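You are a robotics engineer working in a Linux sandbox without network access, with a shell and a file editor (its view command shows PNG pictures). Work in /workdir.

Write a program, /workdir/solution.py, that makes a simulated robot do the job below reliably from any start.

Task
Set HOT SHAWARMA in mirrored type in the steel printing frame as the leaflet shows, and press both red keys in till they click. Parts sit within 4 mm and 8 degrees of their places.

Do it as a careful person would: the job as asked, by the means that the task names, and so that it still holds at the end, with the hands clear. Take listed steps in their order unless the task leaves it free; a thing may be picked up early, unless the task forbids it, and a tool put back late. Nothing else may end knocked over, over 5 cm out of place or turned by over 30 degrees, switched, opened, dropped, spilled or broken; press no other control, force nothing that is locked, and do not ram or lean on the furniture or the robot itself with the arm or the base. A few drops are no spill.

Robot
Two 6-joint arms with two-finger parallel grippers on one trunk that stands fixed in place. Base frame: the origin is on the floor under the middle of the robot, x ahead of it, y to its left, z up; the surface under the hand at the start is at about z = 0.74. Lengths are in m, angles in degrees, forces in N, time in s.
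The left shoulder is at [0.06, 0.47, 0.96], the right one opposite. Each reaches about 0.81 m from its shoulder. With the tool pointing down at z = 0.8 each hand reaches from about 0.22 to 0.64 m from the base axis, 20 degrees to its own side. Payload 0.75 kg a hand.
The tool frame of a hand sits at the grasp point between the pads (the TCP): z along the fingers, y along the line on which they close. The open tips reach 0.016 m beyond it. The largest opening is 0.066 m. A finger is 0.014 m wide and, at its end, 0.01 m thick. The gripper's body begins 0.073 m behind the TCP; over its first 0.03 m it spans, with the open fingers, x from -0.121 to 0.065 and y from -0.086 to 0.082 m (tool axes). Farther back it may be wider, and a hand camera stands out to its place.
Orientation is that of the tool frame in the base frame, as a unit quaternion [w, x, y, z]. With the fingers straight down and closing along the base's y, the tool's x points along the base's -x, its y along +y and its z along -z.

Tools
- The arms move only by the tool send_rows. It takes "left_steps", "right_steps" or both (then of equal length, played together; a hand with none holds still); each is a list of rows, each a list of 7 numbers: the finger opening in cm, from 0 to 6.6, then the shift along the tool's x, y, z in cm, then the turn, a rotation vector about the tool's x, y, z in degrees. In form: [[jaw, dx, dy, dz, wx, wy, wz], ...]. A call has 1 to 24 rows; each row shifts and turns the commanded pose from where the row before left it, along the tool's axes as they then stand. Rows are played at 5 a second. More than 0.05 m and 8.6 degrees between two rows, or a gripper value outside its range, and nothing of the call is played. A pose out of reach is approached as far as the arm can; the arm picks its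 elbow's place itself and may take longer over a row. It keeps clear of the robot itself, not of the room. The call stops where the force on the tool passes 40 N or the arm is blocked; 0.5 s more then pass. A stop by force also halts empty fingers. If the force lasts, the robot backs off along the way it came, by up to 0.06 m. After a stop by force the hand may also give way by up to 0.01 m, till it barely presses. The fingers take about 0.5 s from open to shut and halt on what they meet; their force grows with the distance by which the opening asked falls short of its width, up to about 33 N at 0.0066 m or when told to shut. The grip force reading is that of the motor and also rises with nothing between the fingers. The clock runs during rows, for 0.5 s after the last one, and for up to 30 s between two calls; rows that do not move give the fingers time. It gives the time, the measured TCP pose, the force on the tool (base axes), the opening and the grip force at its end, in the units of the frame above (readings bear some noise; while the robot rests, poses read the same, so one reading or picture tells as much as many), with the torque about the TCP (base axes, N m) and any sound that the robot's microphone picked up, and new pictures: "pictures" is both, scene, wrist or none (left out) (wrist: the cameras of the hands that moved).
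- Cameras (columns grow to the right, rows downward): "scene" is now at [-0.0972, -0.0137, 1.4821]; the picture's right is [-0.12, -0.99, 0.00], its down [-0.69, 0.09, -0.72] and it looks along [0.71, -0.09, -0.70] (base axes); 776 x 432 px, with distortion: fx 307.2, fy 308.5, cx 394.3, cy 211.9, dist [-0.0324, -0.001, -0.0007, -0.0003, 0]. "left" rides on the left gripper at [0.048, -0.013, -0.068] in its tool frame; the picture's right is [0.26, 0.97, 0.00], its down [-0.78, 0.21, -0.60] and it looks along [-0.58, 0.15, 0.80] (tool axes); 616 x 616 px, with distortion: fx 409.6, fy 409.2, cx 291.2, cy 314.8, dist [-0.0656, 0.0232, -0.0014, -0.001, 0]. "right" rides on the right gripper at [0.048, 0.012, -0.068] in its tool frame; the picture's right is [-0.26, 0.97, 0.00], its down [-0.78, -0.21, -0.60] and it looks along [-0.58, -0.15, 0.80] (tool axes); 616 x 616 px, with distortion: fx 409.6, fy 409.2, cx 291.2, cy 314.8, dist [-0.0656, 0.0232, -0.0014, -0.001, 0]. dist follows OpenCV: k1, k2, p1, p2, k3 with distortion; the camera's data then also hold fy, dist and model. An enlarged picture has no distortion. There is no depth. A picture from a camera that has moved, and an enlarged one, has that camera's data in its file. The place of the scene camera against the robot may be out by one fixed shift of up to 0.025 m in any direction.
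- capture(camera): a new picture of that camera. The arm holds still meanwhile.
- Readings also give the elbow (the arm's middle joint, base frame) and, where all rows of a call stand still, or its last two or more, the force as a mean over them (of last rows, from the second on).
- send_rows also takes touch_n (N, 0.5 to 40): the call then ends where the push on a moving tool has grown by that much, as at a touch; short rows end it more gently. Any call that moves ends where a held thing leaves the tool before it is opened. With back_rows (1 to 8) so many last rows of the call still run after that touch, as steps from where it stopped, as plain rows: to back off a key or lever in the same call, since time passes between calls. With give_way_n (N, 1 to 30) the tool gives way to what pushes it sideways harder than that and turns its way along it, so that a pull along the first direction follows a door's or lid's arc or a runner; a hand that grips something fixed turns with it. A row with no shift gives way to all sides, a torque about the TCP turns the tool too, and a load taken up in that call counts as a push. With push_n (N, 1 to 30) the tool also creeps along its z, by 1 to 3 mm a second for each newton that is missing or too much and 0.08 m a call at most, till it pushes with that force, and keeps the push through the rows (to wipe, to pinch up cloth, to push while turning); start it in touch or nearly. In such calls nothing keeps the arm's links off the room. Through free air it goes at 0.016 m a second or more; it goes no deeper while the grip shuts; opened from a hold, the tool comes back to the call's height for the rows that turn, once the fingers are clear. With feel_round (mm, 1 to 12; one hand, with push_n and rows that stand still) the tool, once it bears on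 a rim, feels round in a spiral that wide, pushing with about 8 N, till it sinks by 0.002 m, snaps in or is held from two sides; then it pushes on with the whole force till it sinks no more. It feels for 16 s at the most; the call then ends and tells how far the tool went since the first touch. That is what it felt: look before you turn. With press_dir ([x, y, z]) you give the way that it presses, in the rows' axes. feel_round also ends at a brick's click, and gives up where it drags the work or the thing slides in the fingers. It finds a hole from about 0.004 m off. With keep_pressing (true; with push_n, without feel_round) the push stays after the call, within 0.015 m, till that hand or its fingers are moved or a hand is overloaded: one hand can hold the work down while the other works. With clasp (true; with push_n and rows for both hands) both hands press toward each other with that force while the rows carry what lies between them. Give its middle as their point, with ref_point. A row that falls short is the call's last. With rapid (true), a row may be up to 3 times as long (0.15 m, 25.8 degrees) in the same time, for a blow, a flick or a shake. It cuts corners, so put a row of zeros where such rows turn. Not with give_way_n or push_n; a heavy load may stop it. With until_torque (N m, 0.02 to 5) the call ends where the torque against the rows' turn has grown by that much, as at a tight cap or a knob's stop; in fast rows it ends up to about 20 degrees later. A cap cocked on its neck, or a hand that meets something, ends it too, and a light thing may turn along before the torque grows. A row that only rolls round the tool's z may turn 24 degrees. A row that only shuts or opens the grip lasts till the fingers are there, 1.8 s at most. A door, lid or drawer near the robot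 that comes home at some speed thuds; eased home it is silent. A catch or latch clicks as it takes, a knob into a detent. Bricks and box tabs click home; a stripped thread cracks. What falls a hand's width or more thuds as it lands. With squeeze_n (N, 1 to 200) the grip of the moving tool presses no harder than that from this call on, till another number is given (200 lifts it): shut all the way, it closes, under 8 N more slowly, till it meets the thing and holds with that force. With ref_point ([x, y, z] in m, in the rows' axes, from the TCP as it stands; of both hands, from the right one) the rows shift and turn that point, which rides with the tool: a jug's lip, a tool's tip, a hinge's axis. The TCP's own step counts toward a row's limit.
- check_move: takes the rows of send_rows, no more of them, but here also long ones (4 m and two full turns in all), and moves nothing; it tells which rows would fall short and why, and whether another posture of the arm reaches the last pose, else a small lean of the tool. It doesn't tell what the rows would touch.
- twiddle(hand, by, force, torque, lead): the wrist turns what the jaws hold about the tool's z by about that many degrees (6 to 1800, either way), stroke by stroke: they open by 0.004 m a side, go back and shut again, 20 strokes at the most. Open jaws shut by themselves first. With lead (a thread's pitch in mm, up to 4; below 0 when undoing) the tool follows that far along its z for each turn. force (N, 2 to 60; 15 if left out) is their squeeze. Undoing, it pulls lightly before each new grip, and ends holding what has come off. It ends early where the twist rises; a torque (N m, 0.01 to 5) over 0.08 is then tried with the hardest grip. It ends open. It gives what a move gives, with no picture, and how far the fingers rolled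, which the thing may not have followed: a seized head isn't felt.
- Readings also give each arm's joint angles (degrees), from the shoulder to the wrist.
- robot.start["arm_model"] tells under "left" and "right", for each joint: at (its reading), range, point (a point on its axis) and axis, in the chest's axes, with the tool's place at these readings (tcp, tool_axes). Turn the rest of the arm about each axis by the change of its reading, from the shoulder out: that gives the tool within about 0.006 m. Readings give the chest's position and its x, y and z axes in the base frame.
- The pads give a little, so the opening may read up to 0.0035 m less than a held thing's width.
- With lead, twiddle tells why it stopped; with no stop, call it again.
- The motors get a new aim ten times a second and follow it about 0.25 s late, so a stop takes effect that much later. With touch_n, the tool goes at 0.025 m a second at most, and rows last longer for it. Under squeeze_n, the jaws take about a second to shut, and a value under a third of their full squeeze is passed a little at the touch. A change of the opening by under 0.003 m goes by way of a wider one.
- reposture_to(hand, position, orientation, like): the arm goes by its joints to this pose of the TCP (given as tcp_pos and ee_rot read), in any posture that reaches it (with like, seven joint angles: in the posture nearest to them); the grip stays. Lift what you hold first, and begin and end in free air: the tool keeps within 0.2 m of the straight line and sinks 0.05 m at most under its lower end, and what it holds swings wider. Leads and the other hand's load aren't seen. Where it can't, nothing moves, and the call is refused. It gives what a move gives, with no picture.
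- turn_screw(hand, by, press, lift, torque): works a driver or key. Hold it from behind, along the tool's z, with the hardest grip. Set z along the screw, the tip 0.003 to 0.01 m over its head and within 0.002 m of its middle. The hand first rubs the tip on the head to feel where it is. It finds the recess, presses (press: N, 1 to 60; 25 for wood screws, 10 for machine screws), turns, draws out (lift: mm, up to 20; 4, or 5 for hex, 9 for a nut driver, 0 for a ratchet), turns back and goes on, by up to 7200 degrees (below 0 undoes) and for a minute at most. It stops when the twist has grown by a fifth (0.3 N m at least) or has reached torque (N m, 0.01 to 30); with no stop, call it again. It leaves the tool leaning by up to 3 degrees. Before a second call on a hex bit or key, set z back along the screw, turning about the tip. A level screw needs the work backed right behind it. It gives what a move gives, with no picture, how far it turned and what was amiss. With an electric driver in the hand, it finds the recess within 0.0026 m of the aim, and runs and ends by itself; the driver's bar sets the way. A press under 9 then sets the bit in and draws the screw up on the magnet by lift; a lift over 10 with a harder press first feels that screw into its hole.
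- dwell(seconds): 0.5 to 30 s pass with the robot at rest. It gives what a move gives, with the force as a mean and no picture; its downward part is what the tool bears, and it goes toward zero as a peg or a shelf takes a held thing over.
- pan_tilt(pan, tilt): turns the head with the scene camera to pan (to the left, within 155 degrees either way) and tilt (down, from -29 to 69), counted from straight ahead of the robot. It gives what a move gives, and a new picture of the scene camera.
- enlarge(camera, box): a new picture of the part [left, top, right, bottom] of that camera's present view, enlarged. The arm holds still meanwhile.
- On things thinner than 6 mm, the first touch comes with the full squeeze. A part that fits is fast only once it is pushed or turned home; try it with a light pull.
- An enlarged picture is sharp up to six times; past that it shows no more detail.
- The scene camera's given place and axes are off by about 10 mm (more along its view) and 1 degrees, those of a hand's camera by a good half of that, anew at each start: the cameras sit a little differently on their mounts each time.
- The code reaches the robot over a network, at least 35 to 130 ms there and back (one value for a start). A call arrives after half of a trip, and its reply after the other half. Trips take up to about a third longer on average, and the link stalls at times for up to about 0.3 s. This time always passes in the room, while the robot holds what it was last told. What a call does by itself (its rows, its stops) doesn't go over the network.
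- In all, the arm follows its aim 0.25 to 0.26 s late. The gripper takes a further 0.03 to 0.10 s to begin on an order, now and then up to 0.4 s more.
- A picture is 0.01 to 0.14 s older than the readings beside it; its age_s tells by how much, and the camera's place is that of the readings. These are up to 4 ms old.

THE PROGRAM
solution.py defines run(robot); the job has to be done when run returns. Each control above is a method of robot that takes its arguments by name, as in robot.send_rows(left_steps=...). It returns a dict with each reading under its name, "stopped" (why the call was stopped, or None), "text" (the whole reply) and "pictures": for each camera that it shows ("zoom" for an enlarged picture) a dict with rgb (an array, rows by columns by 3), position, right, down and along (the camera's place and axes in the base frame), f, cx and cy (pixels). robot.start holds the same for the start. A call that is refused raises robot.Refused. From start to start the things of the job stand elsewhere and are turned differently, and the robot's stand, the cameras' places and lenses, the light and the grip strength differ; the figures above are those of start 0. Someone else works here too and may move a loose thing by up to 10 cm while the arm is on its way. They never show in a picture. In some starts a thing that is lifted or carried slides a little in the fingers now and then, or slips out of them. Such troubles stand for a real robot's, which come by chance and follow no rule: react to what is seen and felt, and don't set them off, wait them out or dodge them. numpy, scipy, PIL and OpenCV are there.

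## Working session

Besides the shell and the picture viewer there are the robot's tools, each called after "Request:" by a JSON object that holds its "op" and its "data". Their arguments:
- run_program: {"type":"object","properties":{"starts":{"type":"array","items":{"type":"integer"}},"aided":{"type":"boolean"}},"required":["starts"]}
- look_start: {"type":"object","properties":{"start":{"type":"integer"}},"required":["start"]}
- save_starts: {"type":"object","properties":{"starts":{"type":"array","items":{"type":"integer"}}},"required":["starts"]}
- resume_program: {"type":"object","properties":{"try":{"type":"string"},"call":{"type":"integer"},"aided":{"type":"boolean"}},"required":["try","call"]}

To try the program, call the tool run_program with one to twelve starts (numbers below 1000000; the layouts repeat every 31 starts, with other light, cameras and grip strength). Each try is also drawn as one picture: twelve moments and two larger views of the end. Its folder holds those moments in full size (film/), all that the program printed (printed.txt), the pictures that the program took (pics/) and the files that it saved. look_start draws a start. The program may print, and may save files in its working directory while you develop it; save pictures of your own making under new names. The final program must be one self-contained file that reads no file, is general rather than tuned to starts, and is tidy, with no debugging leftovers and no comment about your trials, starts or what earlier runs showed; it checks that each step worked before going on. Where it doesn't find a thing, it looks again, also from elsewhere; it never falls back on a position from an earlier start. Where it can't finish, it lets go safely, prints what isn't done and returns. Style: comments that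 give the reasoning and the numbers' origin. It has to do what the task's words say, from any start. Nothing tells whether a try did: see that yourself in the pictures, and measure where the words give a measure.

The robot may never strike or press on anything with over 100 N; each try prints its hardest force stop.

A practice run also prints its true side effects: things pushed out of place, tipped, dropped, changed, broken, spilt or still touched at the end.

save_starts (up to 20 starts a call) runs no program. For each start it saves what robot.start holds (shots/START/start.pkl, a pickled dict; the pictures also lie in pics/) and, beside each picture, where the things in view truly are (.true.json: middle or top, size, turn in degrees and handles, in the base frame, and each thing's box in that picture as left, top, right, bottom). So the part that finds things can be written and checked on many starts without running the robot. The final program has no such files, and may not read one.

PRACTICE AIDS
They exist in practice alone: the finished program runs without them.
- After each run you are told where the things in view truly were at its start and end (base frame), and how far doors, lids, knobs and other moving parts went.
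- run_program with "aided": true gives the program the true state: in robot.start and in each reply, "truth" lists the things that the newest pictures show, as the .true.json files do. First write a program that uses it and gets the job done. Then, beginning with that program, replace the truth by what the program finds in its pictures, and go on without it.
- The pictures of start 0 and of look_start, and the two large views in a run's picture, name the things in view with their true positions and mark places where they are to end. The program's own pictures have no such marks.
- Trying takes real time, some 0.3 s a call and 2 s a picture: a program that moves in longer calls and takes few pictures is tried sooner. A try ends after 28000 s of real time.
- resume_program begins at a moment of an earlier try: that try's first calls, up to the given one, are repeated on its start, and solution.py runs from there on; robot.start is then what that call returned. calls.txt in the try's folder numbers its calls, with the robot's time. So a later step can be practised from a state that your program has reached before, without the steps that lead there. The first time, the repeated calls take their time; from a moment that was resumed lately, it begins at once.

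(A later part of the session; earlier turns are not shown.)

```bash
cd /workdir; wc -l src/* dev/*.py; cat dev/mk.sh; cat src/a_geom* src/b_model*
```

```text
    81 src/a_geom.py
   194 src/b_model.py
   186 src/c_view.py
   178 src/d_search.py
   240 src/e_arm.py
   100 src/f_calibrate.py
    96 src/g_space.py
   221 src/h_plan.py
   373 src/i_job.py
    42 dev/base0.py
    82 dev/dbg.py
    20 dev/k0.py
    14 dev/lib.py
    11 dev/mont.py
    40 dev/rl.py
     9 dev/sub.py
    16 dev/t1.py
    15 dev/t10.py
     8 dev/t11.py
    23 dev/t12.py
    51 dev/t13.py
    60 dev/t14.py
    24 dev/t15.py
    45 dev/t16.py
    33 dev/t17.py
    28 dev/t18.py
    22 dev/t19.py
    68 dev/t2.py
    10 dev/t20.py
    15 dev/t21.py
    11 dev/t22.py
    23 dev/t23.py
    30 dev/t24.py
    16 dev/t25.py
    18 dev/t26.py
    16 dev/t27.py
    12 dev/t28.py
    22 dev/t29.py
    33 dev/t3.py
    16 dev/t30.py
     9 dev/t31.py
    18 dev/t32.py
    18 dev/t33.py
    67 dev/t34.py
    16 dev/t35.py
     6 dev/t36.py
    13 dev/t37.py
    17 dev/t4.py
    11 dev/t5.py
     7 dev/t6.py
    18 dev/t7.py
    19 dev/t8.py
    25 dev/t9.py
    40 dev/v0.py
    22 dev/x1.py
    22 dev/x2.py
    18 dev/x3.py
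    46 dev/x4.py
    15 dev/x5.py
     4 dev/x6.py
    14 dev/x7.py
     6 dev/x8.py
    28 dev/x9.py
  2961 total
#!/bin/bash
# builds solution.py from src, plus an optional experiment file and saved state
cd /workdir; cat src/*.py > solution.py
if [ -n "$1" ]; then cat dev/dbg.py >> solution.py
 if [ -n "$2" ]; then echo "BLOB='$(base64 -w0 $2)'" >> solution.py; fi
 cat $1 >> solution.py; fi
python3 -c "import ast;ast.parse(open('solution.py').read())"
import functools
import itertools
import re

import cv2
import numpy as np
from scipy.ndimage import map_coordinates
from scipy.spatial.transform import Rotation

MM = 0.001
DEG = np.pi / 180
UP = np.array([0.0, 0.0, 1.0])


# ----------------------------------------------------------------------------
# Rigid motions. A pose is a 4x4 matrix; a twist is (shift, rotation vector).
# ----------------------------------------------------------------------------

def pose(rotation=None, position=(0, 0, 0)):
    T = np.eye(4)
    if rotation is not None:
        T[:3, :3] = rotation
    T[:3, 3] = position
    return T


def inv(T):
    return pose(T[:3, :3].T, -T[:3, :3].T @ T[:3, 3])


def apply(T, points):
    return np.asarray(points) @ T[:3, :3].T + T[:3, 3]


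def turn(vector):
    return cv2.Rodrigues(np.array(vector, float))[0]


def turn_of(rotation):
    return Rotation.from_matrix(rotation).as_rotvec()


def from_twist(twist):
    return pose(turn(twist[3:]), twist[:3])


def twist_of(T):
    return np.r_[T[:3, 3], turn_of(T[:3, :3])]


def shift(x=0.0, y=0.0, z=0.0):
    return pose(None, (x, y, z))


def spin(x=0.0, y=0.0, z=0.0):
    return pose(turn((x, y, z)))


def yaw_of(T):
    return np.arctan2(T[1, 0], T[0, 0])


def wrap(angle, period=2 * np.pi):
    return (angle + period / 2) % period - period / 2


def adjoint(T):
    """Carries a twist from T's own axes into those that T is given in."""
    R = T[:3, :3]
    return np.block([[R, np.cross(T[:3, 3], R, axisb=0, axisc=0)], [np.zeros((3, 3)), R]])


def spread(shifts, turns):
    """Covariance of a twist from its standard deviations in mm and degrees."""
    return np.diag(np.r_[np.ones(3) * shifts * MM, np.ones(3) * turns * DEG] ** 2)


def box_corners(low, high, count=2):
    """A box's corners, or a lattice of so many points each way."""
    return np.array(list(itertools.product(*np.linspace(low, high, count).T)))


# ----------------------------------------------------------------------------
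# The parts, as measured in enlarged pictures. Each has its origin in the middle
# of its underside, x along the line of type and y towards the letter's head.
# ----------------------------------------------------------------------------

TABLE = 0.74
DEPTH = 30 * MM          # every block and key, across the line
SHOULDER = 21 * MM       # height of the wooden body
FACE = 23 * MM           # height of the raised letter
FRAME_HALF = np.array([103.2, 53.2]) * MM
BED_HALF = np.array([89.2, 39.2]) * MM
RIM = 18 * MM
BED = 6 * MM
NOTCH_HALF = np.array([97.2, 8.6]) * MM
LINE_Y = 23.6 * MM       # half the bar, 0.6 mm of play, half a block
MARK_X, MARK_HALF = -96.3 * MM, np.array([4.0, 11.0]) * MM   # red marks at the key end


def both_sides(half):
    return half + [(-x, y) for x, y in half[::-1]]


def both_ends(half):
    return half + [(-x, -y) for x, y in half]


def spit_outline():
    """A 53 mm rod with seven slices of meat, 5 mm apart, that grow towards +x."""
    top = [(-26.3, 0.8)]
    for i in range(7):
        x, y = -13.75 + 5 * i, 4 + 4 * i / 3
        top += [(x - 1.65, 0.8), (x - 1.65, y), (x + 1.65, y), (x + 1.65, 0.8)]
    top.append((26.3, 0.8))
    return top + [(x, -y) for x, y in top[::-1]]


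# Width in mm, then the outline of the mirrored letter and those of its holes.
# N and E are spare type: they are known only so as not to be taken for others.
TYPE = {
    "H": (18, both_sides([(4.4, 1.7), (4.4, 13), (7.8, 13), (7.8, -13), (4.4, -13), (4.4, -1.7)])),
    "O": (19, both_sides([(4.5, 13), (8.3, 9.2), (8.3, -9.2), (4.5, -13)]),
          both_sides([(3.1, 9.6), (4.9, 7.8), (4.9, -7.8), (3.1, -9.6)])),
    "T": (15, both_sides([(6.3, 13), (6.3, 9.6), (1.7, 9.6), (1.7, -13)])),
    "S": (16, both_ends([(-6.8, 5.5), (-6.8, 9.1), (-2.9, 13), (2.9, 13), (6.8, 9.1), (6.8, 2.1),
                         (3, -1.7), (-1.5, -1.7), (-3.4, -3.6), (-3.4, -7.7), (-1.5, -9.6),
                         (1.5, -9.6), (3.4, -7.7), (3.4, -5.5)])),
    "A": (20, both_sides([(2.9, 13), (8.5, -13), (5.1, -13), (3.7, -6.8)]),
          [(0, 8.6), (2.9, -3.5), (-2.9, -3.5)]),
    "W": (27, both_sides([(1.8, 8.3), (5.1, -5.8), (8.4, 13), (12, 13), (7.4, -13), (3, -13), (0.1, -0.2)])),
    "R": (17, [(7.3, 13), (7.3, -13), (3.9, -13), (3.9, -1.8), (1, -1.8), (-3.5, -13), (-7.3, -13),
               (-3.1, -1.8), (-7.3, 2.1), (-7.3, 9.2), (-3.5, 13)],
          [(3.9, 9.6), (3.9, 1.6), (-2.1, 1.6), (-3.9, 3.4), (-3.9, 7.8), (-2.1, 9.6)]),
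    "M": (24, both_sides([(0.1, -2.2), (6.2, 13), (10.8, 13), (10.8, -13), (7.4, -13), (7.4, 5.8), (1.6, -7.4)])),
    "N": (21, both_ends([(-9.3, 13), (-5.9, 13), (-5.9, -6.2), (5.6, 13), (9.3, 13)])),
    "E": (14, [(-5.8, 13), (5.8, 13), (5.8, 9.6), (-2.4, 9.6), (-2.4, 1.7), (4, 1.7), (4, -1.7),
               (-2.4, -1.7), (-2.4, -9.6), (5.8, -9.6), (5.8, -13), (-5.8, -13)]),
    "spit": (55, spit_outline()),
}
SIZE = {name: np.array([spec[0] * MM, DEPTH, SHOULDER]) for name, spec in TYPE.items()}
SIZE.update(key=np.array([14, 30, 20]) * MM, bar=np.array([193, 16, 12]) * MM,
            frame=np.r_[2 * FRAME_HALF, RIM])
SAME_BOTH_WAYS = {"H", "O", "S", "N", "key", "bar"}


def corners(name, margin=0.0):
    w, d, h = SIZE[name]
    top = FACE if name in TYPE else h
    return box_corners((-w / 2 - margin, -d / 2 - margin, 0), (w / 2 + margin, d / 2 + margin, top + margin))


class Edges:
    """Sample points on the edges that a part shows to a camera. Across each, in the
    direction `out`, one colour channel of the picture is expected to fall."""

    def __init__(self, gap):
        self.gap, self.rows = gap, []

    def add(self, a, b, out, channel):
        self.rows.append((*a, *b, *out, CHANNELS.index(channel), self.gap))

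    def add_box(self, size, eye, outline, crease=None, bevel=0.0):
        """A box's outline against the background, and the creases round its top.
        Rounded edges show inside the sharp ones, by `bevel` on the slant."""
        half, middle = size / 2 - bevel / 2, size[2] / 2 * UP
        axes = np.eye(3)
        for i, j in ((0, 1), (0, 2), (1, 2)):
            for si, sj in itertools.product((-1, 1), repeat=2):
                ni, nj, along = si * axes[i], sj * axes[j], axes[3 - i - j] * half
                centre = middle + (ni + nj) * half
                seen_i, seen_j = (eye - centre) @ ni > 0, (eye - centre) @ nj > 0
                if seen_i != seen_j:
                    self.add(centre - along, centre + along, nj if seen_i else ni, outline)
                elif seen_i and seen_j and nj[2] > 0 and crease:
                    self.add(centre - along, centre + along, ni, crease)

    def array(self):
        """A row for each sample: its place, the edge's direction, `out` and the channel."""
        rows = np.array(self.rows, float).reshape(-1, 11)
        run = rows[:, 3:6] - rows[:, :3]
        length = np.linalg.norm(run, axis=1)
        counts = np.int32(np.round(length / rows[:, 10]))
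        i = np.repeat(np.arange(len(rows)), counts)
        share = (np.arange(len(i)) - (np.cumsum(counts) - counts)[i] + 1) / (counts[i] + 1)
        return np.c_[rows[i, :3] + share[:, None] * run[i], run[i] / length[i, None], rows[i, 6:10]]


@functools.cache
def letter_edges(name):
    edges = Edges(1.6 * MM)
    for k, outline in enumerate(TYPE[name][1:]):
        points = np.array(outline, float) * MM
        clockwise = cv2.contourArea(np.float32(outline), True) < 0
        for a, b in zip(points, np.roll(points, -1, axis=0)):
            into_ink = np.array([b[1] - a[1], a[0] - b[0], 0]) * (1 if clockwise == (k == 0) else -1)
            edges.add((*a, FACE), (*b, FACE), into_ink / np.linalg.norm(into_ink), "ink")
    return edges.array()


def part_edges(name, eye, face=False):
    """Edges of a part seen from `eye` (in the part's axes). Of a block in its line only the `face` shows."""
    edges = Edges(4 * MM if name == "bar" else 1.6 * MM)
    if name not in TYPE:
        edges.add_box(SIZE[name], eye, "red" if name == "key" else "yellow", bevel=(0.6 if name == "key" else 0.2) * MM)
    elif not face:
        edges.add_box(SIZE[name], eye, "wood", "bright")
    if name not in TYPE or eye[2] < FACE:
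        return edges.array()
    # The letter's flanks are dark too, so a flank that faces the eye ends at its foot.
    letter = letter_edges(name).copy()
    letter[((eye - letter[:, :3]) * letter[:, 6:9]).sum(1) < 0, 2] = SHOULDER
    return np.vstack([edges.array(), letter])


def model(name, face=False):
    return lambda eye: part_edges(name, eye, face)


def frame_edges(eye):
    edges = Edges(3.5 * MM)
    bevel = 0.3 * MM    # the rounded edges show this far inside the sharp ones
    outer, inner = FRAME_HALF - bevel, BED_HALF + bevel
    for i, s in itertools.product((0, 1), (-1, 1)):
        out, along, top = s * np.eye(3)[i], np.eye(3)[1 - i], RIM * UP
        # The walls mirror the table darkly, and make an edge where enough of them is in view.
        middle, half = out * outer[i] + top, along * outer[1 - i]
        edges.add(middle - half, middle + half, out, "bright" if eye @ out - outer[i] > 0.12 * eye[2] else "steel")
        if inner[i] - eye @ out > 0.12 * eye[2]:
            middle, notch = out * inner[i] + top, along * (NOTCH_HALF[1] + bevel) * (i == 0)
            for t in (-1, 1):
                edges.add(middle + t * notch, middle + t * along * inner[1 - i], -out, "bright")
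    edges.gap = 2 * MM
    ring = np.array([(1, 1), (1, -1), (-1, -1), (-1, 1), (1, 1)])
    for y in (-LINE_Y, LINE_Y):
        for p, q in zip(ring, ring[1:]):
            edges.add((*(p * MARK_HALF + (MARK_X, y)), RIM), (*(q * MARK_HALF + (MARK_X, y)), RIM),
                      (*(p + q) / 2, 0), "red")
    return edges.array()


def forme_edges(parts, eye):
    """Edges of the frame with these parts (name, pose) in it: what they leave in sight of it, and their faces."""
    edges, faces = frame_edges(eye), []
    for name, T in parts:
        points, near = apply(inv(T), edges[:, :3]), apply(inv(T), eye)
        entries = (corners(name, 1 * MM)[[0, -1], None] - points) / (near - points + 1e-9)
        edges = edges[np.maximum(entries.min(0).max(1), 0) > entries.max(0).min(1)]
        if name in TYPE and near[2] - FACE > 0.7 * np.hypot(*near[:2]):    # seen flatly, a letter is all flanks
            face = part_edges(name, near, face=True)[::4]
            face = face[np.abs(face[:, 3]) > 0.5] if name == "spit" else face    # one slice looks like the next
            faces.append(np.c_[apply(T, face[:, :3]), face[:, 3:6] @ T[:3, :3].T, face[:, 6:9] @ T[:3, :3].T, face[:, 9]])
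    return np.vstack([edges, *faces])


# Felt against a wall, a finger ends in a square block, 14 mm wide and 9.5 mm thick,
# 16 mm beyond the TCP. To the camera it tapers, to an edge 4.4 mm nearer the camera's side.
TIP = np.array([-0.5, 0, 16]) * MM
PAD_HALF, PAD_THICK = 7.2 * MM, 9.5 * MM


def finger_outline(side, opening, back):
    """A finger's outline as the hand's camera sees it, to `back` behind the tip (tool's axes)."""
    tip = TIP + np.array([(9.4, 1.2, 0), (9.4, -0.25, 0), (-0.6, -0.25, 0)]) * MM
    points = np.vstack([tip[0] + back * np.array([0.24, 0.32, -1]), tip, tip[2] + back * np.array([-0.3, 0.073, -1])])
    return (points + (0, opening / 2, 0)) * (1, side, 1)


def finger_edges(opening):
    edges = Edges(1.2 * MM)
    for side in (-1, 1):
        a, b, c, d, e = finger_outline(side, opening, 20 * MM)
        for p, q, inward in ((a, b, (-1, -side, -0.5)), (c, d, (0, side, -1)), (d, e, (1, side, 0))):
            edges.add(p, q, inward, "bright")
    return edges.array()
```

```bash
cd /workdir; cat src/c_view*
```

```text
# ----------------------------------------------------------------------------
# Pictures
# ----------------------------------------------------------------------------

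# Logarithms of colour ratios change little with shade. Beside each channel is
# the least fall per pixel that counts as an edge, some three times the grain.
CHANNELS = ["wood", "ink", "red", "yellow", "steel", "bright"]
MIX = np.array([[1, -0.5, -0.5], [1.5, 0, -1], [1, -1, 0], [0.5, 0.5, -1], [0.5, -1, 0.5], [0.33, 0.33, 0.33]])
LEAST_FALL = np.array([0.035, 0.04, 0.06, 0.04, 0.012, 0.04])


class View:
    """One picture, its lens, and where its camera stood (`T`, in the world)."""

    def __init__(self, picture):
        self.rgb = picture["rgb"]
        self.size = np.array(self.rgb.shape[1::-1])
        self.f = np.array([picture["f"], picture.get("fy", picture["f"])])
        self.centre = np.array([picture["cx"], picture["cy"]])
        self.dist = np.array(picture.get("dist", np.zeros(5)))
        axes = np.array([picture["right"], picture["down"], picture["along"]]).T
        self.T = self.given = pose(Rotation.from_matrix(axes).as_matrix(), picture["position"])
        self.hidden = np.zeros(self.rgb.shape[:2], np.uint8)
        # The offset of 12 grey levels keeps the grain of dark places from blowing up.
        self.smooth = cv2.GaussianBlur(np.float32(self.rgb), (0, 0), 0.7) + 12
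        r, g, b = cv2.split(np.log(self.smooth))
        # The table is the greenest large thing in view, and serves as the white balance.
        green = (g - r - np.abs(g - b - 0.2) / 2)[::4, ::4]
        low, high = np.percentile(green, (75, 95))
        r, g, b = (c - np.median(c[::4, ::4][(green >= low) & (green <= high)]) for c in (r, g, b))
        # Against it, (red/green, green/blue) is about (0.2, -0.15) for grey things,
        # (0.45, 0.2) for wood, (1.1, 0) for red and (0.3, 0.5 or more) for yellow.
        rg, gb = r - g, g - b
        self.table = (rg - 0.4 * gb < 0.14) & (rg < 0.16) & (np.abs(gb) < 0.2) & (rg > -0.2)
        self.red = (rg > 0.65) & (gb < 0.3) & (gb > -0.35)
        self.yellow = (gb > 0.3 + 0.9 * np.maximum(rg - 0.25, 0)) & (rg < 0.55) & (rg > 0.05)
        self.wood = (rg + gb > 0.35) & ~self.red & ~self.yellow
        self.white = (np.abs(rg - 0.2) < 0.15) & (np.abs(gb + 0.1) < 0.2) & (g > 0.35)
        self.light = np.exp(r) + np.exp(g) / 2

    def project(self, points):
        """Pixels of points given in the camera's axes."""
        p = points[..., :2] / np.maximum(points[..., 2:], 1e-3)
        x, y = p[..., 0], p[..., 1]
        r2 = np.minimum(x * x + y * y, 2.5)    # the lens formula folds back far outside the picture
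        k1, k2, p1, p2 = self.dist[:4]
        k = 1 + k1 * r2 + k2 * r2 * r2
        return self.centre + self.f * np.stack([x * k + 2 * p1 * x * y + p2 * (r2 + 2 * x * x),
                                                y * k + 2 * p2 * x * y + p1 * (r2 + 2 * y * y)], -1)

    def pixels(self, points):
        return self.project(apply(inv(self.T), points))

    def inside(self, pixels, border=3):
        return np.all((pixels >= border) & (pixels <= self.size - 1 - border), -1)

    def cover(self, mask, points, border=3):
        """Paints the convex body with these corners (camera's axes) into the mask."""
        hull = cv2.convexHull(np.int32(np.clip(self.project(points), -5000, 5000)))
        cv2.fillConvexPoly(mask, hull, 1)
        if border:
            cv2.polylines(mask, [hull], True, 1, 2 * border)
        return mask

    def plan(self, image, grid, z, outside=0.0):
        """The image as it would look from straight above, for things at height z."""
        pixels = np.float32(self.pixels(grid.points(z)))
        return cv2.remap(np.float32(image), pixels[..., 0], pixels[..., 1], cv2.INTER_LINEAR,
                         borderValue=(outside,) * 3)


class Grid:
    """A patch of the table in cells; columns run along x and rows along y."""

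    def __init__(self, low, high, cell):
        self.low, self.cell = np.array(low[:2], float), cell
        self.xs, self.ys = (np.arange(low[i], high[i], cell) for i in (0, 1))

    def points(self, z):
        x, y = np.meshgrid(self.xs, self.ys)
        return np.stack([x, y, np.full_like(x, z)], -1)

    def cells(self, points):
        return (np.asarray(points)[..., :2] - self.low) / self.cell


def seek_edges(view, T, edges, reach, hidden):
    """Looks up to `reach` pixels to either side of each edge sample for the steepest fall.
    Gives the points in view, the normals, the pixels found and whether each is a true edge."""
    at = view.project(apply(T, edges[:, :3]))
    ok = view.inside(at) & (apply(T, edges[:, :3])[:, 2] > 0.015)
    ok[ok] = hidden[np.int32(at[ok, 1]), np.int32(at[ok, 0])] == 0
    edges, at = edges[ok], at[ok]
    along, out = (view.project(apply(T, edges[:, :3] + 1e-4 * edges[:, k:k + 3])) - at for k in (3, 6))
    normal = along[:, ::-1] * (-1, 1) / (np.linalg.norm(along, axis=1, keepdims=True) + 1e-12)
    normal *= np.where((normal * out).sum(1) < 0, -1, 1)[:, None]
    steps = np.arange(-reach - 1, reach + 1.01, 0.5)
    line = at[:, None] + normal[:, None] * steps[:, None]
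    channel = np.int32(edges[:, 9])
    colours = np.stack([map_coordinates(view.smooth[..., c], (line[..., 1], line[..., 0]), order=1, mode="nearest")
                        for c in range(3)], -1)
    profile = (np.log(colours) * MIX[channel][:, None]).sum(-1)
    fall = profile[:, :-2] - profile[:, 2:]
    cell = np.int32(np.clip(line[:, 1:-1], 0, view.size - 1))
    fall[hidden[cell[..., 1], cell[..., 0]] > 0] = 0
    # Of two like edges the nearer is the likelier one.
    rows = np.arange(len(at))
    best = (fall * (1 - 0.5 * (steps[1:-1] / (reach + 1)) ** 2)).argmax(1)
    sharp = fall[rows, best] > LEAST_FALL[channel]
    # Logarithms shift an edge towards its dark side, so its place is taken from the plain
    # colours: the middle of their change within 1.5 pixels.
    near = np.clip(best[:, None] + np.arange(-3, 4), 0, fall.shape[1] - 1)
    change = (colours[:, :-2] - colours[:, 2:])[rows[:, None], near]
    change = (change * change[:, 3:4]).sum(-1)
    change = np.maximum(change - 0.5 * change.max(1, keepdims=True), 0) + 1e-9
    offset = (steps[near + 1] * change).sum(1) / change.sum(1)
    return edges[:, :3], normal, at + normal * offset[:, None], sharp


class Fit:
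    """A model laid over a picture. T is its pose in the camera's axes; `free` is the pose that
    the picture alone favours, and `weight` the inverse covariance of a twist of that;
    `share` of the `count` edge samples in view lie on an edge."""

    def __init__(self, view, edges_from, T, prior, reach, hidden=None, flaw=0.15 * MM):
        hidden = view.hidden if hidden is None else hidden
        first, stiffness = T, np.linalg.inv(prior)
        reaches = [reach * 0.6 ** k for k in range(12) if reach * 0.6 ** k > 3]
        for reach in reaches[:1] + reaches + [3, 3]:
            edges = edges_from(inv(T)[:3, 3])
            points, normal, found, sharp = seek_edges(view, T, edges, reach, hidden)
            self.count = len(points)
            if sharp.sum() < 8:
                self.weight, pull, self.share = np.zeros((6, 6)), np.zeros(6), 0.0
                break
            for _ in range(3):
                seen = apply(T, points)
                at = view.project(seen)
                miss = ((found - at) * normal).sum(1)
                slope = np.stack([((view.project(apply(T, points + 1e-5 * axis)) - at) * normal).sum(1)
                                  for axis in np.eye(3)], 1) / 1e-5
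                J = np.c_[slope, np.cross(points, slope)]
                noise = np.hypot(0.4, flaw * view.f[0] / seen[:, 2])
                scale = np.maximum(noise, reach / 4)
                # Neighbouring samples err alike, so together they count as some 40 at the most.
                w = sharp / (1 + (miss / scale) ** 2) ** 2 / scale ** 2 * min(1.0, 40 / sharp.sum())
                self.weight = J.T @ (J * w[:, None])
                step = np.linalg.solve(self.weight + stiffness, J.T @ (w * miss) - stiffness @ twist_of(inv(first) @ T))
                T = T @ from_twist(step)
                pull = J.T @ (w * miss) - self.weight @ step
            self.share = np.mean(sharp & (np.abs(miss) < 1.8 * noise))
        self.T = T
        self.free = T @ from_twist(np.linalg.solve(self.weight + np.linalg.inv(spread(30, 30)), pull))
        # However many edges agree, model and lens leave a doubt, most of all in the distance.
        ray = np.r_[inv(T)[:3, 3], 0, 0, 0]
        floor = spread(0.1, 0.12) + np.outer(ray, ray) * 0.005 ** 2
        self.weight = self.weight @ np.linalg.inv(np.eye(6) + floor @ self.weight)

    def good(self, share=0.5):
        return self.share >= share and self.share * self.count >= 20


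def fit_part(view, name, T, prior, reach):
    return Fit(view, model(name), T, prior, reach)


def fit_near(view, edges_from, starts, doubt, enough=0.8):
    """Fits a model that is expected at the first of these poses, or else at one of the others, give or
    take `doubt`. The pose found includes what is left of the camera's error at this posture,
    which is just what the next short move has to allow for."""
    best = None
    for T in starts:
        seen = inv(view.T) @ T
        carry = adjoint(inv(seen))
        reach = np.clip(1.2 * np.sqrt(doubt[0, 0]) * view.f[0] / max(seen[2, 3], 0.1), 4, 16)
        fit = Fit(view, edges_from, seen, doubt + carry @ spread(1, 0.3) @ carry.T, reach)
        if best is None or fit.good(best.share + 0.1):    # a pose further off has to match clearly better
            best = fit
        if best.good(enough):
            break
    return view.T @ best.T, best


def around(T, step):
    return [T @ shift(x * step, y * step) for x, y in itertools.product((0, 1, -1), repeat=2)]
```

```bash
cd /workdir; cat src/d_search* src/e_arm*
```

```text
# ----------------------------------------------------------------------------
# Searching a picture for parts
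# ----------------------------------------------------------------------------

FACE_CELL = 1.4 * MM    # fine enough for strokes 3.4 mm wide


class Thing:
    """A part as last seen: its name, its pose in the world and how well it matched."""

    def __init__(self, name, T, score=1.0):
        self.name, self.T, self.score = name, T, score
        self.failed = []    # kinds of grasp that did not work where it stands

    @property
    def at(self):
        return self.T[:3, 3]


def on_table(x, y, yaw):
    return shift(x, y, TABLE) @ spin(z=yaw)


def stencil(layers, yaw, cell, radius):
    """Outlines (in m) with their values, turned by yaw, as a small square image."""
    n, fine = int(np.ceil(radius / cell)), 4
    image = np.zeros(((2 * n + 1) * fine,) * 2, np.float32)
    for outline, value in layers:
        cells = (np.array(outline) @ turn(yaw * UP)[:2, :2].T / cell + n + 0.5) * fine - 0.5
        cv2.fillPoly(image, [np.int32(np.round(cells * 16))], value, shift=4)
    return cv2.resize(image, (2 * n + 1,) * 2, interpolation=cv2.INTER_AREA)


def rectangle(half, centre=(0, 0)):
    return np.array([(1, 1), (1, -1), (-1, -1), (-1, 1)]) * half + centre


@functools.cache
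def face_stencils(name):
    """The brightness of a block's face and the patch it covers, a column for every 7.5 degrees."""
    half = SIZE[name][:2] / 2
    layers = [(rectangle(2 * half), 0.35), (rectangle(half), 1.0)]
    layers += [(np.array(outline) * MM, float(k > 0)) for k, outline in enumerate(TYPE[name][1:])]
    yaws = np.arange(0, 180 if name in SAME_BOTH_WAYS else 360, 7.5) * DEG
    radius = np.hypot(*half) + 2 * MM
    masks = np.array([stencil([(rectangle(half + 2 * MM), 1.0)], yaw, FACE_CELL, radius).ravel() for yaw in yaws]).T
    faces = np.array([cv2.GaussianBlur(stencil(layers, yaw, FACE_CELL, radius), (0, 0), 0.6).ravel() for yaw in yaws]).T
    faces = masks * (faces - (faces * masks).sum(0) / masks.sum(0))
    return yaws, faces / np.linalg.norm(faces, axis=0), masks


def correlate(image, kernel):
    return cv2.filter2D(image, -1, kernel, borderType=cv2.BORDER_CONSTANT)


def settle_on_table(view, name, T, slack):
    """Lays a part's edges over a rough find. `slack` allows for the camera's own tilt and height."""
    seen = inv(view.T) @ T
    reach = np.clip(2.5 * MM * view.f[0] / seen[2, 3], 3, 14)
    fit = fit_part(view, name, seen, spread([3, 3, 0], [0, 0, 6]) + slack, reach)
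    return Thing(name, view.T @ fit.T, fit.share if fit.good(0) else 0.0)


def find_type(view, low, high, slack):
    """All letter and picture blocks that stand face up between two corners of the table."""
    grid = Grid(np.subtract(low[:2], 0.035), np.add(high[:2], 0.035), FACE_CELL)
    blur = 0.4 * grid.cell * view.f[0] / max(view.T[2, 3] - TABLE, 0.05)
    light = view.plan(cv2.GaussianBlur(view.light, (0, 0), blur), grid, TABLE + SHOULDER + MM, 1.5)
    woody = cv2.blur(view.plan(view.wood & (view.hidden == 0), grid, TABLE + SHOULDER), (15, 15)) > 0.25
    pad = 25
    rows, cols = np.nonzero(woody[pad:-pad, pad:-pad]) + np.array([[pad], [pad]])
    scores, yaws = np.zeros((2, len(TYPE), *light.shape), np.float32)
    for k, name in enumerate(TYPE):
        turns, faces, masks = face_stencils(name)
        side, area = round(len(faces) ** 0.5), masks.sum(0)
        windows = np.lib.stride_tricks.sliding_window_view(light, (side, side))
        for i in range(0, len(rows), 2000):
            r, c = rows[i:i + 2000], cols[i:i + 2000]
            patches = windows[r - side // 2, c - side // 2].reshape(len(r), -1)
            variance = (patches * patches) @ masks - (patches @ masks) ** 2 / area
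            match = patches @ faces / np.sqrt(np.maximum(variance, 0) + 0.01 * area)
            scores[k, r, c], yaws[k, r, c] = match.max(1), turns[match.argmax(1)]
    best = scores.max(0)
    found = []
    for row, col in np.argwhere((best > 0.5) & (best == cv2.dilate(best, np.ones((15, 15))))):
        for k, name in enumerate(TYPE):
            score = scores[k, row - 3:row + 4, col - 3:col + 4]
            if score.max() > best[row, col] - 0.1:
                i, j = np.add(np.unravel_index(score.argmax(), score.shape), (row - 3, col - 3))
                thing = settle_on_table(view, name, on_table(grid.xs[j], grid.ys[i], yaws[k, i, j]), slack)
                if thing.score > 0.4:
                    thing.score = (thing.score + score.max()) / 2
                    found.append(thing)
    return without_doubles(found)


def without_doubles(things):
    """Two things cannot stand in one place: the better match stays."""
    kept = []
    for thing in sorted(things, key=lambda t: -t.score):
        if not any(overlap(thing, other) for other in kept):
            kept.append(thing)
    return kept


def overlap(a, b):
    def within(one, other):
        centre = apply(inv(other.T) @ one.T, SIZE[one.name][2] / 2 * UP) - SIZE[other.name][2] / 2 * UP
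        return np.all(np.abs(centre) < SIZE[other.name] / 2 + 3 * MM)
    return "frame" not in (a.name, b.name) and (within(a, b) or within(b, a))


def blobs(view, mask, low, high, z):
    """Each patch of the mask between two corners of the table, as seen from above at height z."""
    grid = Grid(low, high, 1 * MM)
    plan = np.uint8(view.plan(mask & (view.hidden == 0), grid, z) > 0.5)
    plan = cv2.morphologyEx(plan, cv2.MORPH_OPEN, np.ones((3, 3)))
    for contour in cv2.findContours(plan, cv2.RETR_EXTERNAL, cv2.CHAIN_APPROX_NONE)[0]:
        yield np.float32(contour[:, 0] * grid.cell + grid.low)


def match_outline(view, name, outline, z, stances):
    """The pose in which a box best casts this outline on the plane at height z, and their overlap."""
    def middle(polygon):
        m = cv2.moments(np.float32(polygon / MM))
        return np.array([m["m10"], m["m01"]]) / max(m["m00"], 1e-6) * MM

    eye, hull = view.T[:3, 3], cv2.convexHull(outline)[:, 0]
    area, centre = cv2.contourArea(outline / MM), middle(hull)
    best = (0.0, None)
    for stance, yaw in itertools.product(stances, np.arange(0, 180, 2 if name == "bar" else 6) * DEG):
        T = on_table(*centre, yaw) @ stance
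        rays = apply(T, corners(name)) - eye
        cast = cv2.convexHull(np.float32((eye + rays * (z - eye[2]) / rays[:, 2:])[:, :2]))[:, 0]
        move = centre - middle(cast)
        common = cv2.intersectConvexConvex(np.float32((cast + move) / MM), np.float32(hull / MM))[0]
        hull_area = cv2.contourArea(hull / MM)
        score = common / (cv2.contourArea(cast / MM) + hull_area - common) * area / hull_area
        if score > best[0]:
            best = (score, shift(*move) @ T)
    return best


def find_plain(view, name, low, high, slack):
    """Keys or the bar, by their colour and outline."""
    z = TABLE + SIZE[name][2] / 2
    top = SIZE[name][0] * SIZE[name][1] / MM ** 2
    found = []
    for outline in blobs(view, view.red if name == "key" else view.yellow, low, high, z):
        if 0.6 * top < cv2.contourArea(outline / MM) < 5 * top:
            score, T = match_outline(view, name, outline, z, [np.eye(4)])
            if score > 0.65:
                thing = settle_on_table(view, name, T, slack)
                if thing.score > 0.5:
                    thing.score = (thing.score + score) / 2
                    found.append(thing)
    return found


def find_frame(view, low, high):
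    """A rough pose of the frame: a rectangle that is not table, ringed by table, red at one end."""
    grid = Grid(low, high, 3 * MM)
    visible = view.hidden == 0
    solid = view.plan(cv2.blur(np.float32((0.5 - view.table) * visible), (3, 3)), grid, TABLE + 0.7 * RIM)
    red = view.plan(cv2.blur(np.float32(view.red & visible), (3, 3)), grid, TABLE + RIM)
    body = [(rectangle(FRAME_HALF + 14 * MM), -1.0), (rectangle(FRAME_HALF), 1.0), (rectangle(BED_HALF), 0.2)]
    marks = [(rectangle(MARK_HALF + 2 * MM, (MARK_X, y)), 1.0) for y in (-LINE_Y, LINE_Y)]
    best = (0.0, None)
    for yaw in np.arange(0, 360, 4) * DEG:
        kernels = [stencil(layers, yaw, grid.cell, 0.14) for layers in (body, marks)]
        shape, marked = (correlate(image, k / np.abs(k).sum()) for image, k in zip((solid, red), kernels))
        score = 2 * shape + np.minimum(marked, 0.4)
        row, col = np.unravel_index(score.argmax(), score.shape)
        if score[row, col] > best[0]:
            best = (score[row, col], on_table(grid.xs[col], grid.ys[row], yaw))
    return Thing("frame", best[1], best[0]) if best[0] > 0.6 else None



# ----------------------------------------------------------------------------
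# An arm: where it truly is, and how to bring it somewhere in spite of its soft joints
# ----------------------------------------------------------------------------

DOWN = np.diag([-1.0, 1.0, -1.0])    # the tool's axes with the fingers down, at heading 0
WRIST = 0.2                          # from the wrist's centre to the TCP
WIDEST = 66 * MM


class Trouble(Exception):
    """A step did not work out, and the robot has to look again before it goes on."""


def hand_pose(position, heading, lean=(0, 0, 0)):
    return pose(turn(lean) @ turn(heading * UP) @ DOWN, position)


def lean_of(T):
    return np.cross(-UP, T[:3, 2]) / np.sinc(np.arccos(np.clip(-T[2, 2], -1, 1)) / np.pi)


def heading_of(T):
    return yaw_of(turn(-lean_of(T)) @ T[:3, :3] @ DOWN)


class Chain:
    """The six joints of an arm, as the robot describes them."""

    def __init__(self, model, chest):
        self.joints = [i for i, axis in enumerate(model["axis"]) if any(axis)]
        self.rest, self.range = (np.array(model[key])[self.joints] * DEG for key in ("at", "range"))
        self.points = apply(chest, np.array(model["point"])[self.joints])
        self.axes = np.array([chest[:3, :3] @ model["axis"][i] / np.linalg.norm(model["axis"][i]) for i in self.joints])
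        self.tool = chest @ pose(Rotation.from_matrix(np.transpose(model["tool_axes"])).as_matrix(), model["tcp"])
        self.shoulder = self.points[1]
        upper = self.points[2] - self.shoulder
        self.lengths = np.linalg.norm([upper, self.to_wrist(self.tool) - upper], axis=1)
        self.lowest = np.arcsin(upper[2] / self.lengths[0]) - (self.range[1, 1] - self.rest[1])    # slope of the upper arm

    def forward(self, q):
        """The tool's pose, its Jacobian, and gravity's torque on each joint."""
        T, axes, points = np.eye(4), np.zeros((6, 3)), np.zeros((6, 3))
        for j, angle in enumerate(q - self.rest):
            axes[j], points[j] = T[:3, :3] @ self.axes[j], apply(T, self.points[j])
            R = turn(self.axes[j] * angle)
            T = T @ pose(R, self.points[j] - R @ self.points[j])
        T = T @ self.tool
        # Upper arm, forearm and hand are taken as 9 N each, at their middles.
        middles = (points[[1, 2, 4]] + (points[2], points[4], T[:3, 3])) / 2
        levers = (middles - points[:, None]) * (np.array([1, 2, 5]) >= np.arange(6)[:, None])[..., None]
        torque = (axes * np.cross(levers.sum(1), -9 * UP)).sum(1)
        return T, np.c_[np.cross(axes, T[:3, 3] - points), axes].T, torque

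    def to_wrist(self, T):
        return T[:3, 3] - WRIST * T[:3, 2] - self.shoulder

    def spare(self, T):
        """How much further the shoulder could lower the arm; that, not its length, limits its reach."""
        wrist, (upper, fore) = self.to_wrist(T), self.lengths
        stretch = np.linalg.norm(wrist)
        cosine = (upper ** 2 + stretch ** 2 - fore ** 2) / (2 * upper * stretch)
        return np.arcsin(wrist[2] / stretch) + np.arccos(cosine) - self.lowest if cosine < 0.99 else -np.inf

    def bearing(self, T):
        """The direction in which the arm points, and the hand's heading against that."""
        x, y, _ = self.to_wrist(T)
        return np.array([np.arctan2(y, x), wrap(heading_of(T) - np.arctan2(y, x))])

    def inverse(self, T, q=None):
        if q is None:
            q = self.rest.copy()
            q[[0, 5]] += (self.bearing(T) - self.bearing(self.tool)) * np.sign(self.axes[[0, 5], 2])
        for _ in range(15):
            F, J, _ = self.forward(q)
            miss = np.r_[T[:3, 3] - F[:3, 3], turn_of(T[:3, :3] @ F[:3, :3].T)]
            if np.abs(miss).max() < 1e-6:
                break
            q = q + np.clip(np.linalg.solve(J.T @ J + 1e-6 * np.eye(6), J.T @ miss), -0.4, 0.4)
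        return q

    def way(self, start, goal, pace):
        """Poses from start to goal, a row apart. The hand turns the way that its wrist can."""
        headings = [self.bearing(T).sum() for T in (start, goal)]
        ends = np.array([np.r_[T[:3, 3], h, lean_of(T)] for T, h in zip((start, goal), headings)])
        change = ends[1] - ends[0]
        count = int(max(np.linalg.norm(change[:3]) / pace, np.linalg.norm(change[3:]) / (7 * DEG))) + 1
        return [hand_pose(p[:3], p[3], p[4:]) for p in np.linspace(*ends, count + 1)[1:]]


class Arm:
    # The unknown errors, by their likely size: the joints' zeros, their bending per N m,
    # the place of the stand, and the camera's seat on the hand (most along its view).
    DOUBT = np.r_[np.array([1.5, 1.5, 1.5, 3, 3, 3]) * DEG, np.array([0.01, 0.1, 0.15, 0.6, 0.6, 0.01]) * DEG,
                  np.array([6, 6, 3]) * MM, np.array([0.4, 0.4, 0.4]) * DEG,
                  np.array([6, 6, 12]) * MM, np.array([0.6, 0.6, 0.6]) * DEG]
    # Measured lag of each joint behind its aim: droop per N m, and friction, which grows with the load.
    DROOP = 0.12 * DEG
    FRICTION = np.array([0.22, 0.17, 0.15, 0.12, 0.08, 0.22]) * DEG
    FRICTION_PER_NM = np.array([0, 0.066, 0.08, 0, 0, 0]) * DEG
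    LEVERS = np.array([0.5, 0.5, 0.35, 0.2, 0.2, 0.05])    # from each joint to the work, roughly

    def __init__(self, robot, side):
        start = robot.start
        self.robot, self.side = robot, side
        self.chain = Chain(start["arm_model"][side], pose(np.transpose(start["chest axes"]), start["chest position"]))
        self.errors = np.zeros(len(self.DOUBT))
        self.lead = np.zeros(6)    # how far each joint's aim is ahead of it, droop aside
        self.opening = WIDEST
        self.clicks = 0
        self.note(start)
        self.seat = inv(self.chain.forward(self.q)[0]) @ View(start["pictures"][side]).given

    def note(self, reply):
        """Takes in a reply. The joint readings are rounded, so the tool's pose is used to refine them."""
        w, x, y, z = reply[self.side + "_ee_rot"]
        q = np.array(reply[self.side + "_joint angles"])[self.chain.joints] * DEG
        T, J, _ = self.chain.forward(q)
        miss = np.r_[reply[self.side + "_tcp_pos"] - T[:3, 3], turn_of(Rotation.from_quat((x, y, z, w)).as_matrix() @ T[:3, :3].T)]
        weighted = J.T @ np.linalg.inv(spread(0.1, 0.07))
        self.q = q + np.linalg.solve(weighted @ J + np.eye(6) / (0.035 * DEG) ** 2, weighted @ miss)
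        self.width, self.force = reply[self.side + "_width"], np.array(reply[self.side + "_ft_force"])

    def true(self, q, errors=None):
        """The tool's true pose at these joint readings."""
        errors = self.errors if errors is None else errors
        bent = q + errors[:6] + errors[6:12] * self.chain.forward(q)[2]
        return shift(*self.chain.shoulder) @ from_twist(errors[12:18]) @ shift(*-self.chain.shoulder) @ self.chain.forward(bent)[0]

    @property
    def tool(self):
        return self.true(self.q)

    def mount(self, errors=None):
        """The camera's pose in the tool's axes."""
        return self.seat @ from_twist((self.errors if errors is None else errors)[18:])

    def camera(self, view, errors=None):
        return self.true(view.q, errors) @ self.mount(errors)

    def joints_for(self, T, q=None):
        """The joint readings at which the tool is truly at T."""
        q = self.q if q is None else q
        for _ in range(3):
            q = self.chain.inverse(self.chain.forward(q)[0] @ inv(self.true(q)) @ T, q)
        return q

    def look(self):
        view = View(self.robot.capture(camera=self.side)["pictures"][self.side])
        view.owner, view.q = self, self.chain.inverse(view.given @ inv(self.seat), self.q)
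        view.T = self.camera(view)
        self.hide_fingers(view, inv(self.mount()))
        return view

    def hide_fingers(self, view, tool):
        view.hidden[:] = 0
        for side in (-1, 1):
            knuckle = (box_corners((0, 2, -62), (24, 20, -39)) * MM + (0, self.width / 2, 0)) * (1, side, 1)
            view.cover(view.hidden, apply(tool, finger_outline(side, self.width, 0.07)), 4)
            view.cover(view.hidden, apply(tool, knuckle), 4)

    def send(self, rows, **options):
        reply = self.robot.send_rows(**{self.side + "_steps": np.array(rows).tolist()}, **options)
        self.note(reply)
        self.clicks += bool(re.search("heard:.*(snap|click)", reply["text"]))
        return reply

    def friction(self, q):
        return self.FRICTION + self.FRICTION_PER_NM * np.abs(self.chain.forward(q)[2])

    def aim(self, q, lead):
        """The commanded pose that holds the joints at q."""
        return self.chain.forward(q + lead - self.DROOP * self.chain.forward(q)[2])[0]

    def follow(self, poses, touching=False, rest=0, **options):
        """Takes the tool through true poses. Each joint's aim leads it by its friction, the way
        it has to turn; without that a small move would leave some joints stuck and swing the
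        hand sideways. In free air a joint that falls short is aimed anew from where it is;
        when `touching`, the shortfall is the push on the work, and is kept in mind."""
        while True:
            q, lead = self.q, np.clip(self.lead, -self.friction(self.q), self.friction(self.q))
            aim, rows, sent = self.aim(self.q, self.lead), [], 0
            for T in poses:
                goal = self.joints_for(T, q)
                ahead = np.where(np.abs(goal - q) * self.LEVERS > 0.25 * MM, np.sign(goal - q) * self.friction(goal), lead)
                step = twist_of(inv(aim) @ self.aim(goal, ahead))
                parts = int(max(np.linalg.norm(step[:3]) / 0.049, np.linalg.norm(step[3:]) / (8.5 * DEG))) + 1
                if len(rows) + parts + rest > 24 and rows:
                    break
                rows += [np.r_[self.opening * 100, turn(-step[3:] * k / parts) @ step[:3] * 100 / parts, step[3:] / DEG / parts]
                         for k in range(parts)]
                q, lead, aim, sent = goal, ahead, self.aim(goal, ahead), sent + 1
            poses, before = poses[sent:], self.q
            reply = self.send(rows + [np.r_[self.opening * 100, np.zeros(6)]] * (0 if poses else rest), **options)
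            self.lead = lead + q - self.q
            if reply["stopped"]:
                self.lead = self.DROOP * self.chain.forward(self.q)[2]    # the aim is now the measured pose
                raise Trouble(reply["stopped"])
            if not touching:
                dragged = (self.q - before) * np.sign(lead) > 0.08 * DEG
                self.lead = np.clip(np.where(dragged, lead, self.lead), -self.friction(q), self.friction(q))
            if not poses:
                return reply

    def go(self, *goals, pace=0.04, **options):
        poses = [self.tool]
        for goal in goals:
            if np.abs(goal - poses[-1]).max() > 1e-6:
                poses += self.chain.way(poses[-1], goal, pace)
        return self.follow(poses[1:] or poses, **options)

    def grip(self, opening, **options):
        self.opening = opening
        return self.send([[opening * 100, 0, 0, 0, 0, 0, 0]], **options)

    def miss(self, goal, point=TIP):
        return apply(self.tool, point) - apply(goal, point)


class Head:
    """The scene camera. Its errors are a twist: up to 25 mm of shift, 10 mm more, and a degree."""
    DOUBT = np.r_[np.array([15, 15, 20]) * MM, np.array([0.8, 0.8, 0.8]) * DEG]

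    def __init__(self, robot):
        self.robot, self.errors = robot, np.zeros(6)
        # At this tilt the whole table lies in the middle of the picture.
        self.whole = View(robot.pan_tilt(pan=0, tilt=52)["pictures"]["scene"])

    def camera(self, view, errors=None):
        return view.given @ from_twist(self.errors if errors is None else errors)

    def look(self, low, high):
        """An enlarged picture of the table between two corners."""
        self.whole.T = self.camera(self.whole)
        pixels = np.clip(self.whole.pixels(box_corners((*low, TABLE), (*high, TABLE + FACE))), 0, self.whole.size - 1)
        box = [int(v) for v in (*pixels.min(0), *pixels.max(0))]
        view = View(self.robot.enlarge(camera="scene", box=box)["pictures"]["zoom"])
        view.owner, view.T = self, self.camera(view)
        return view
```

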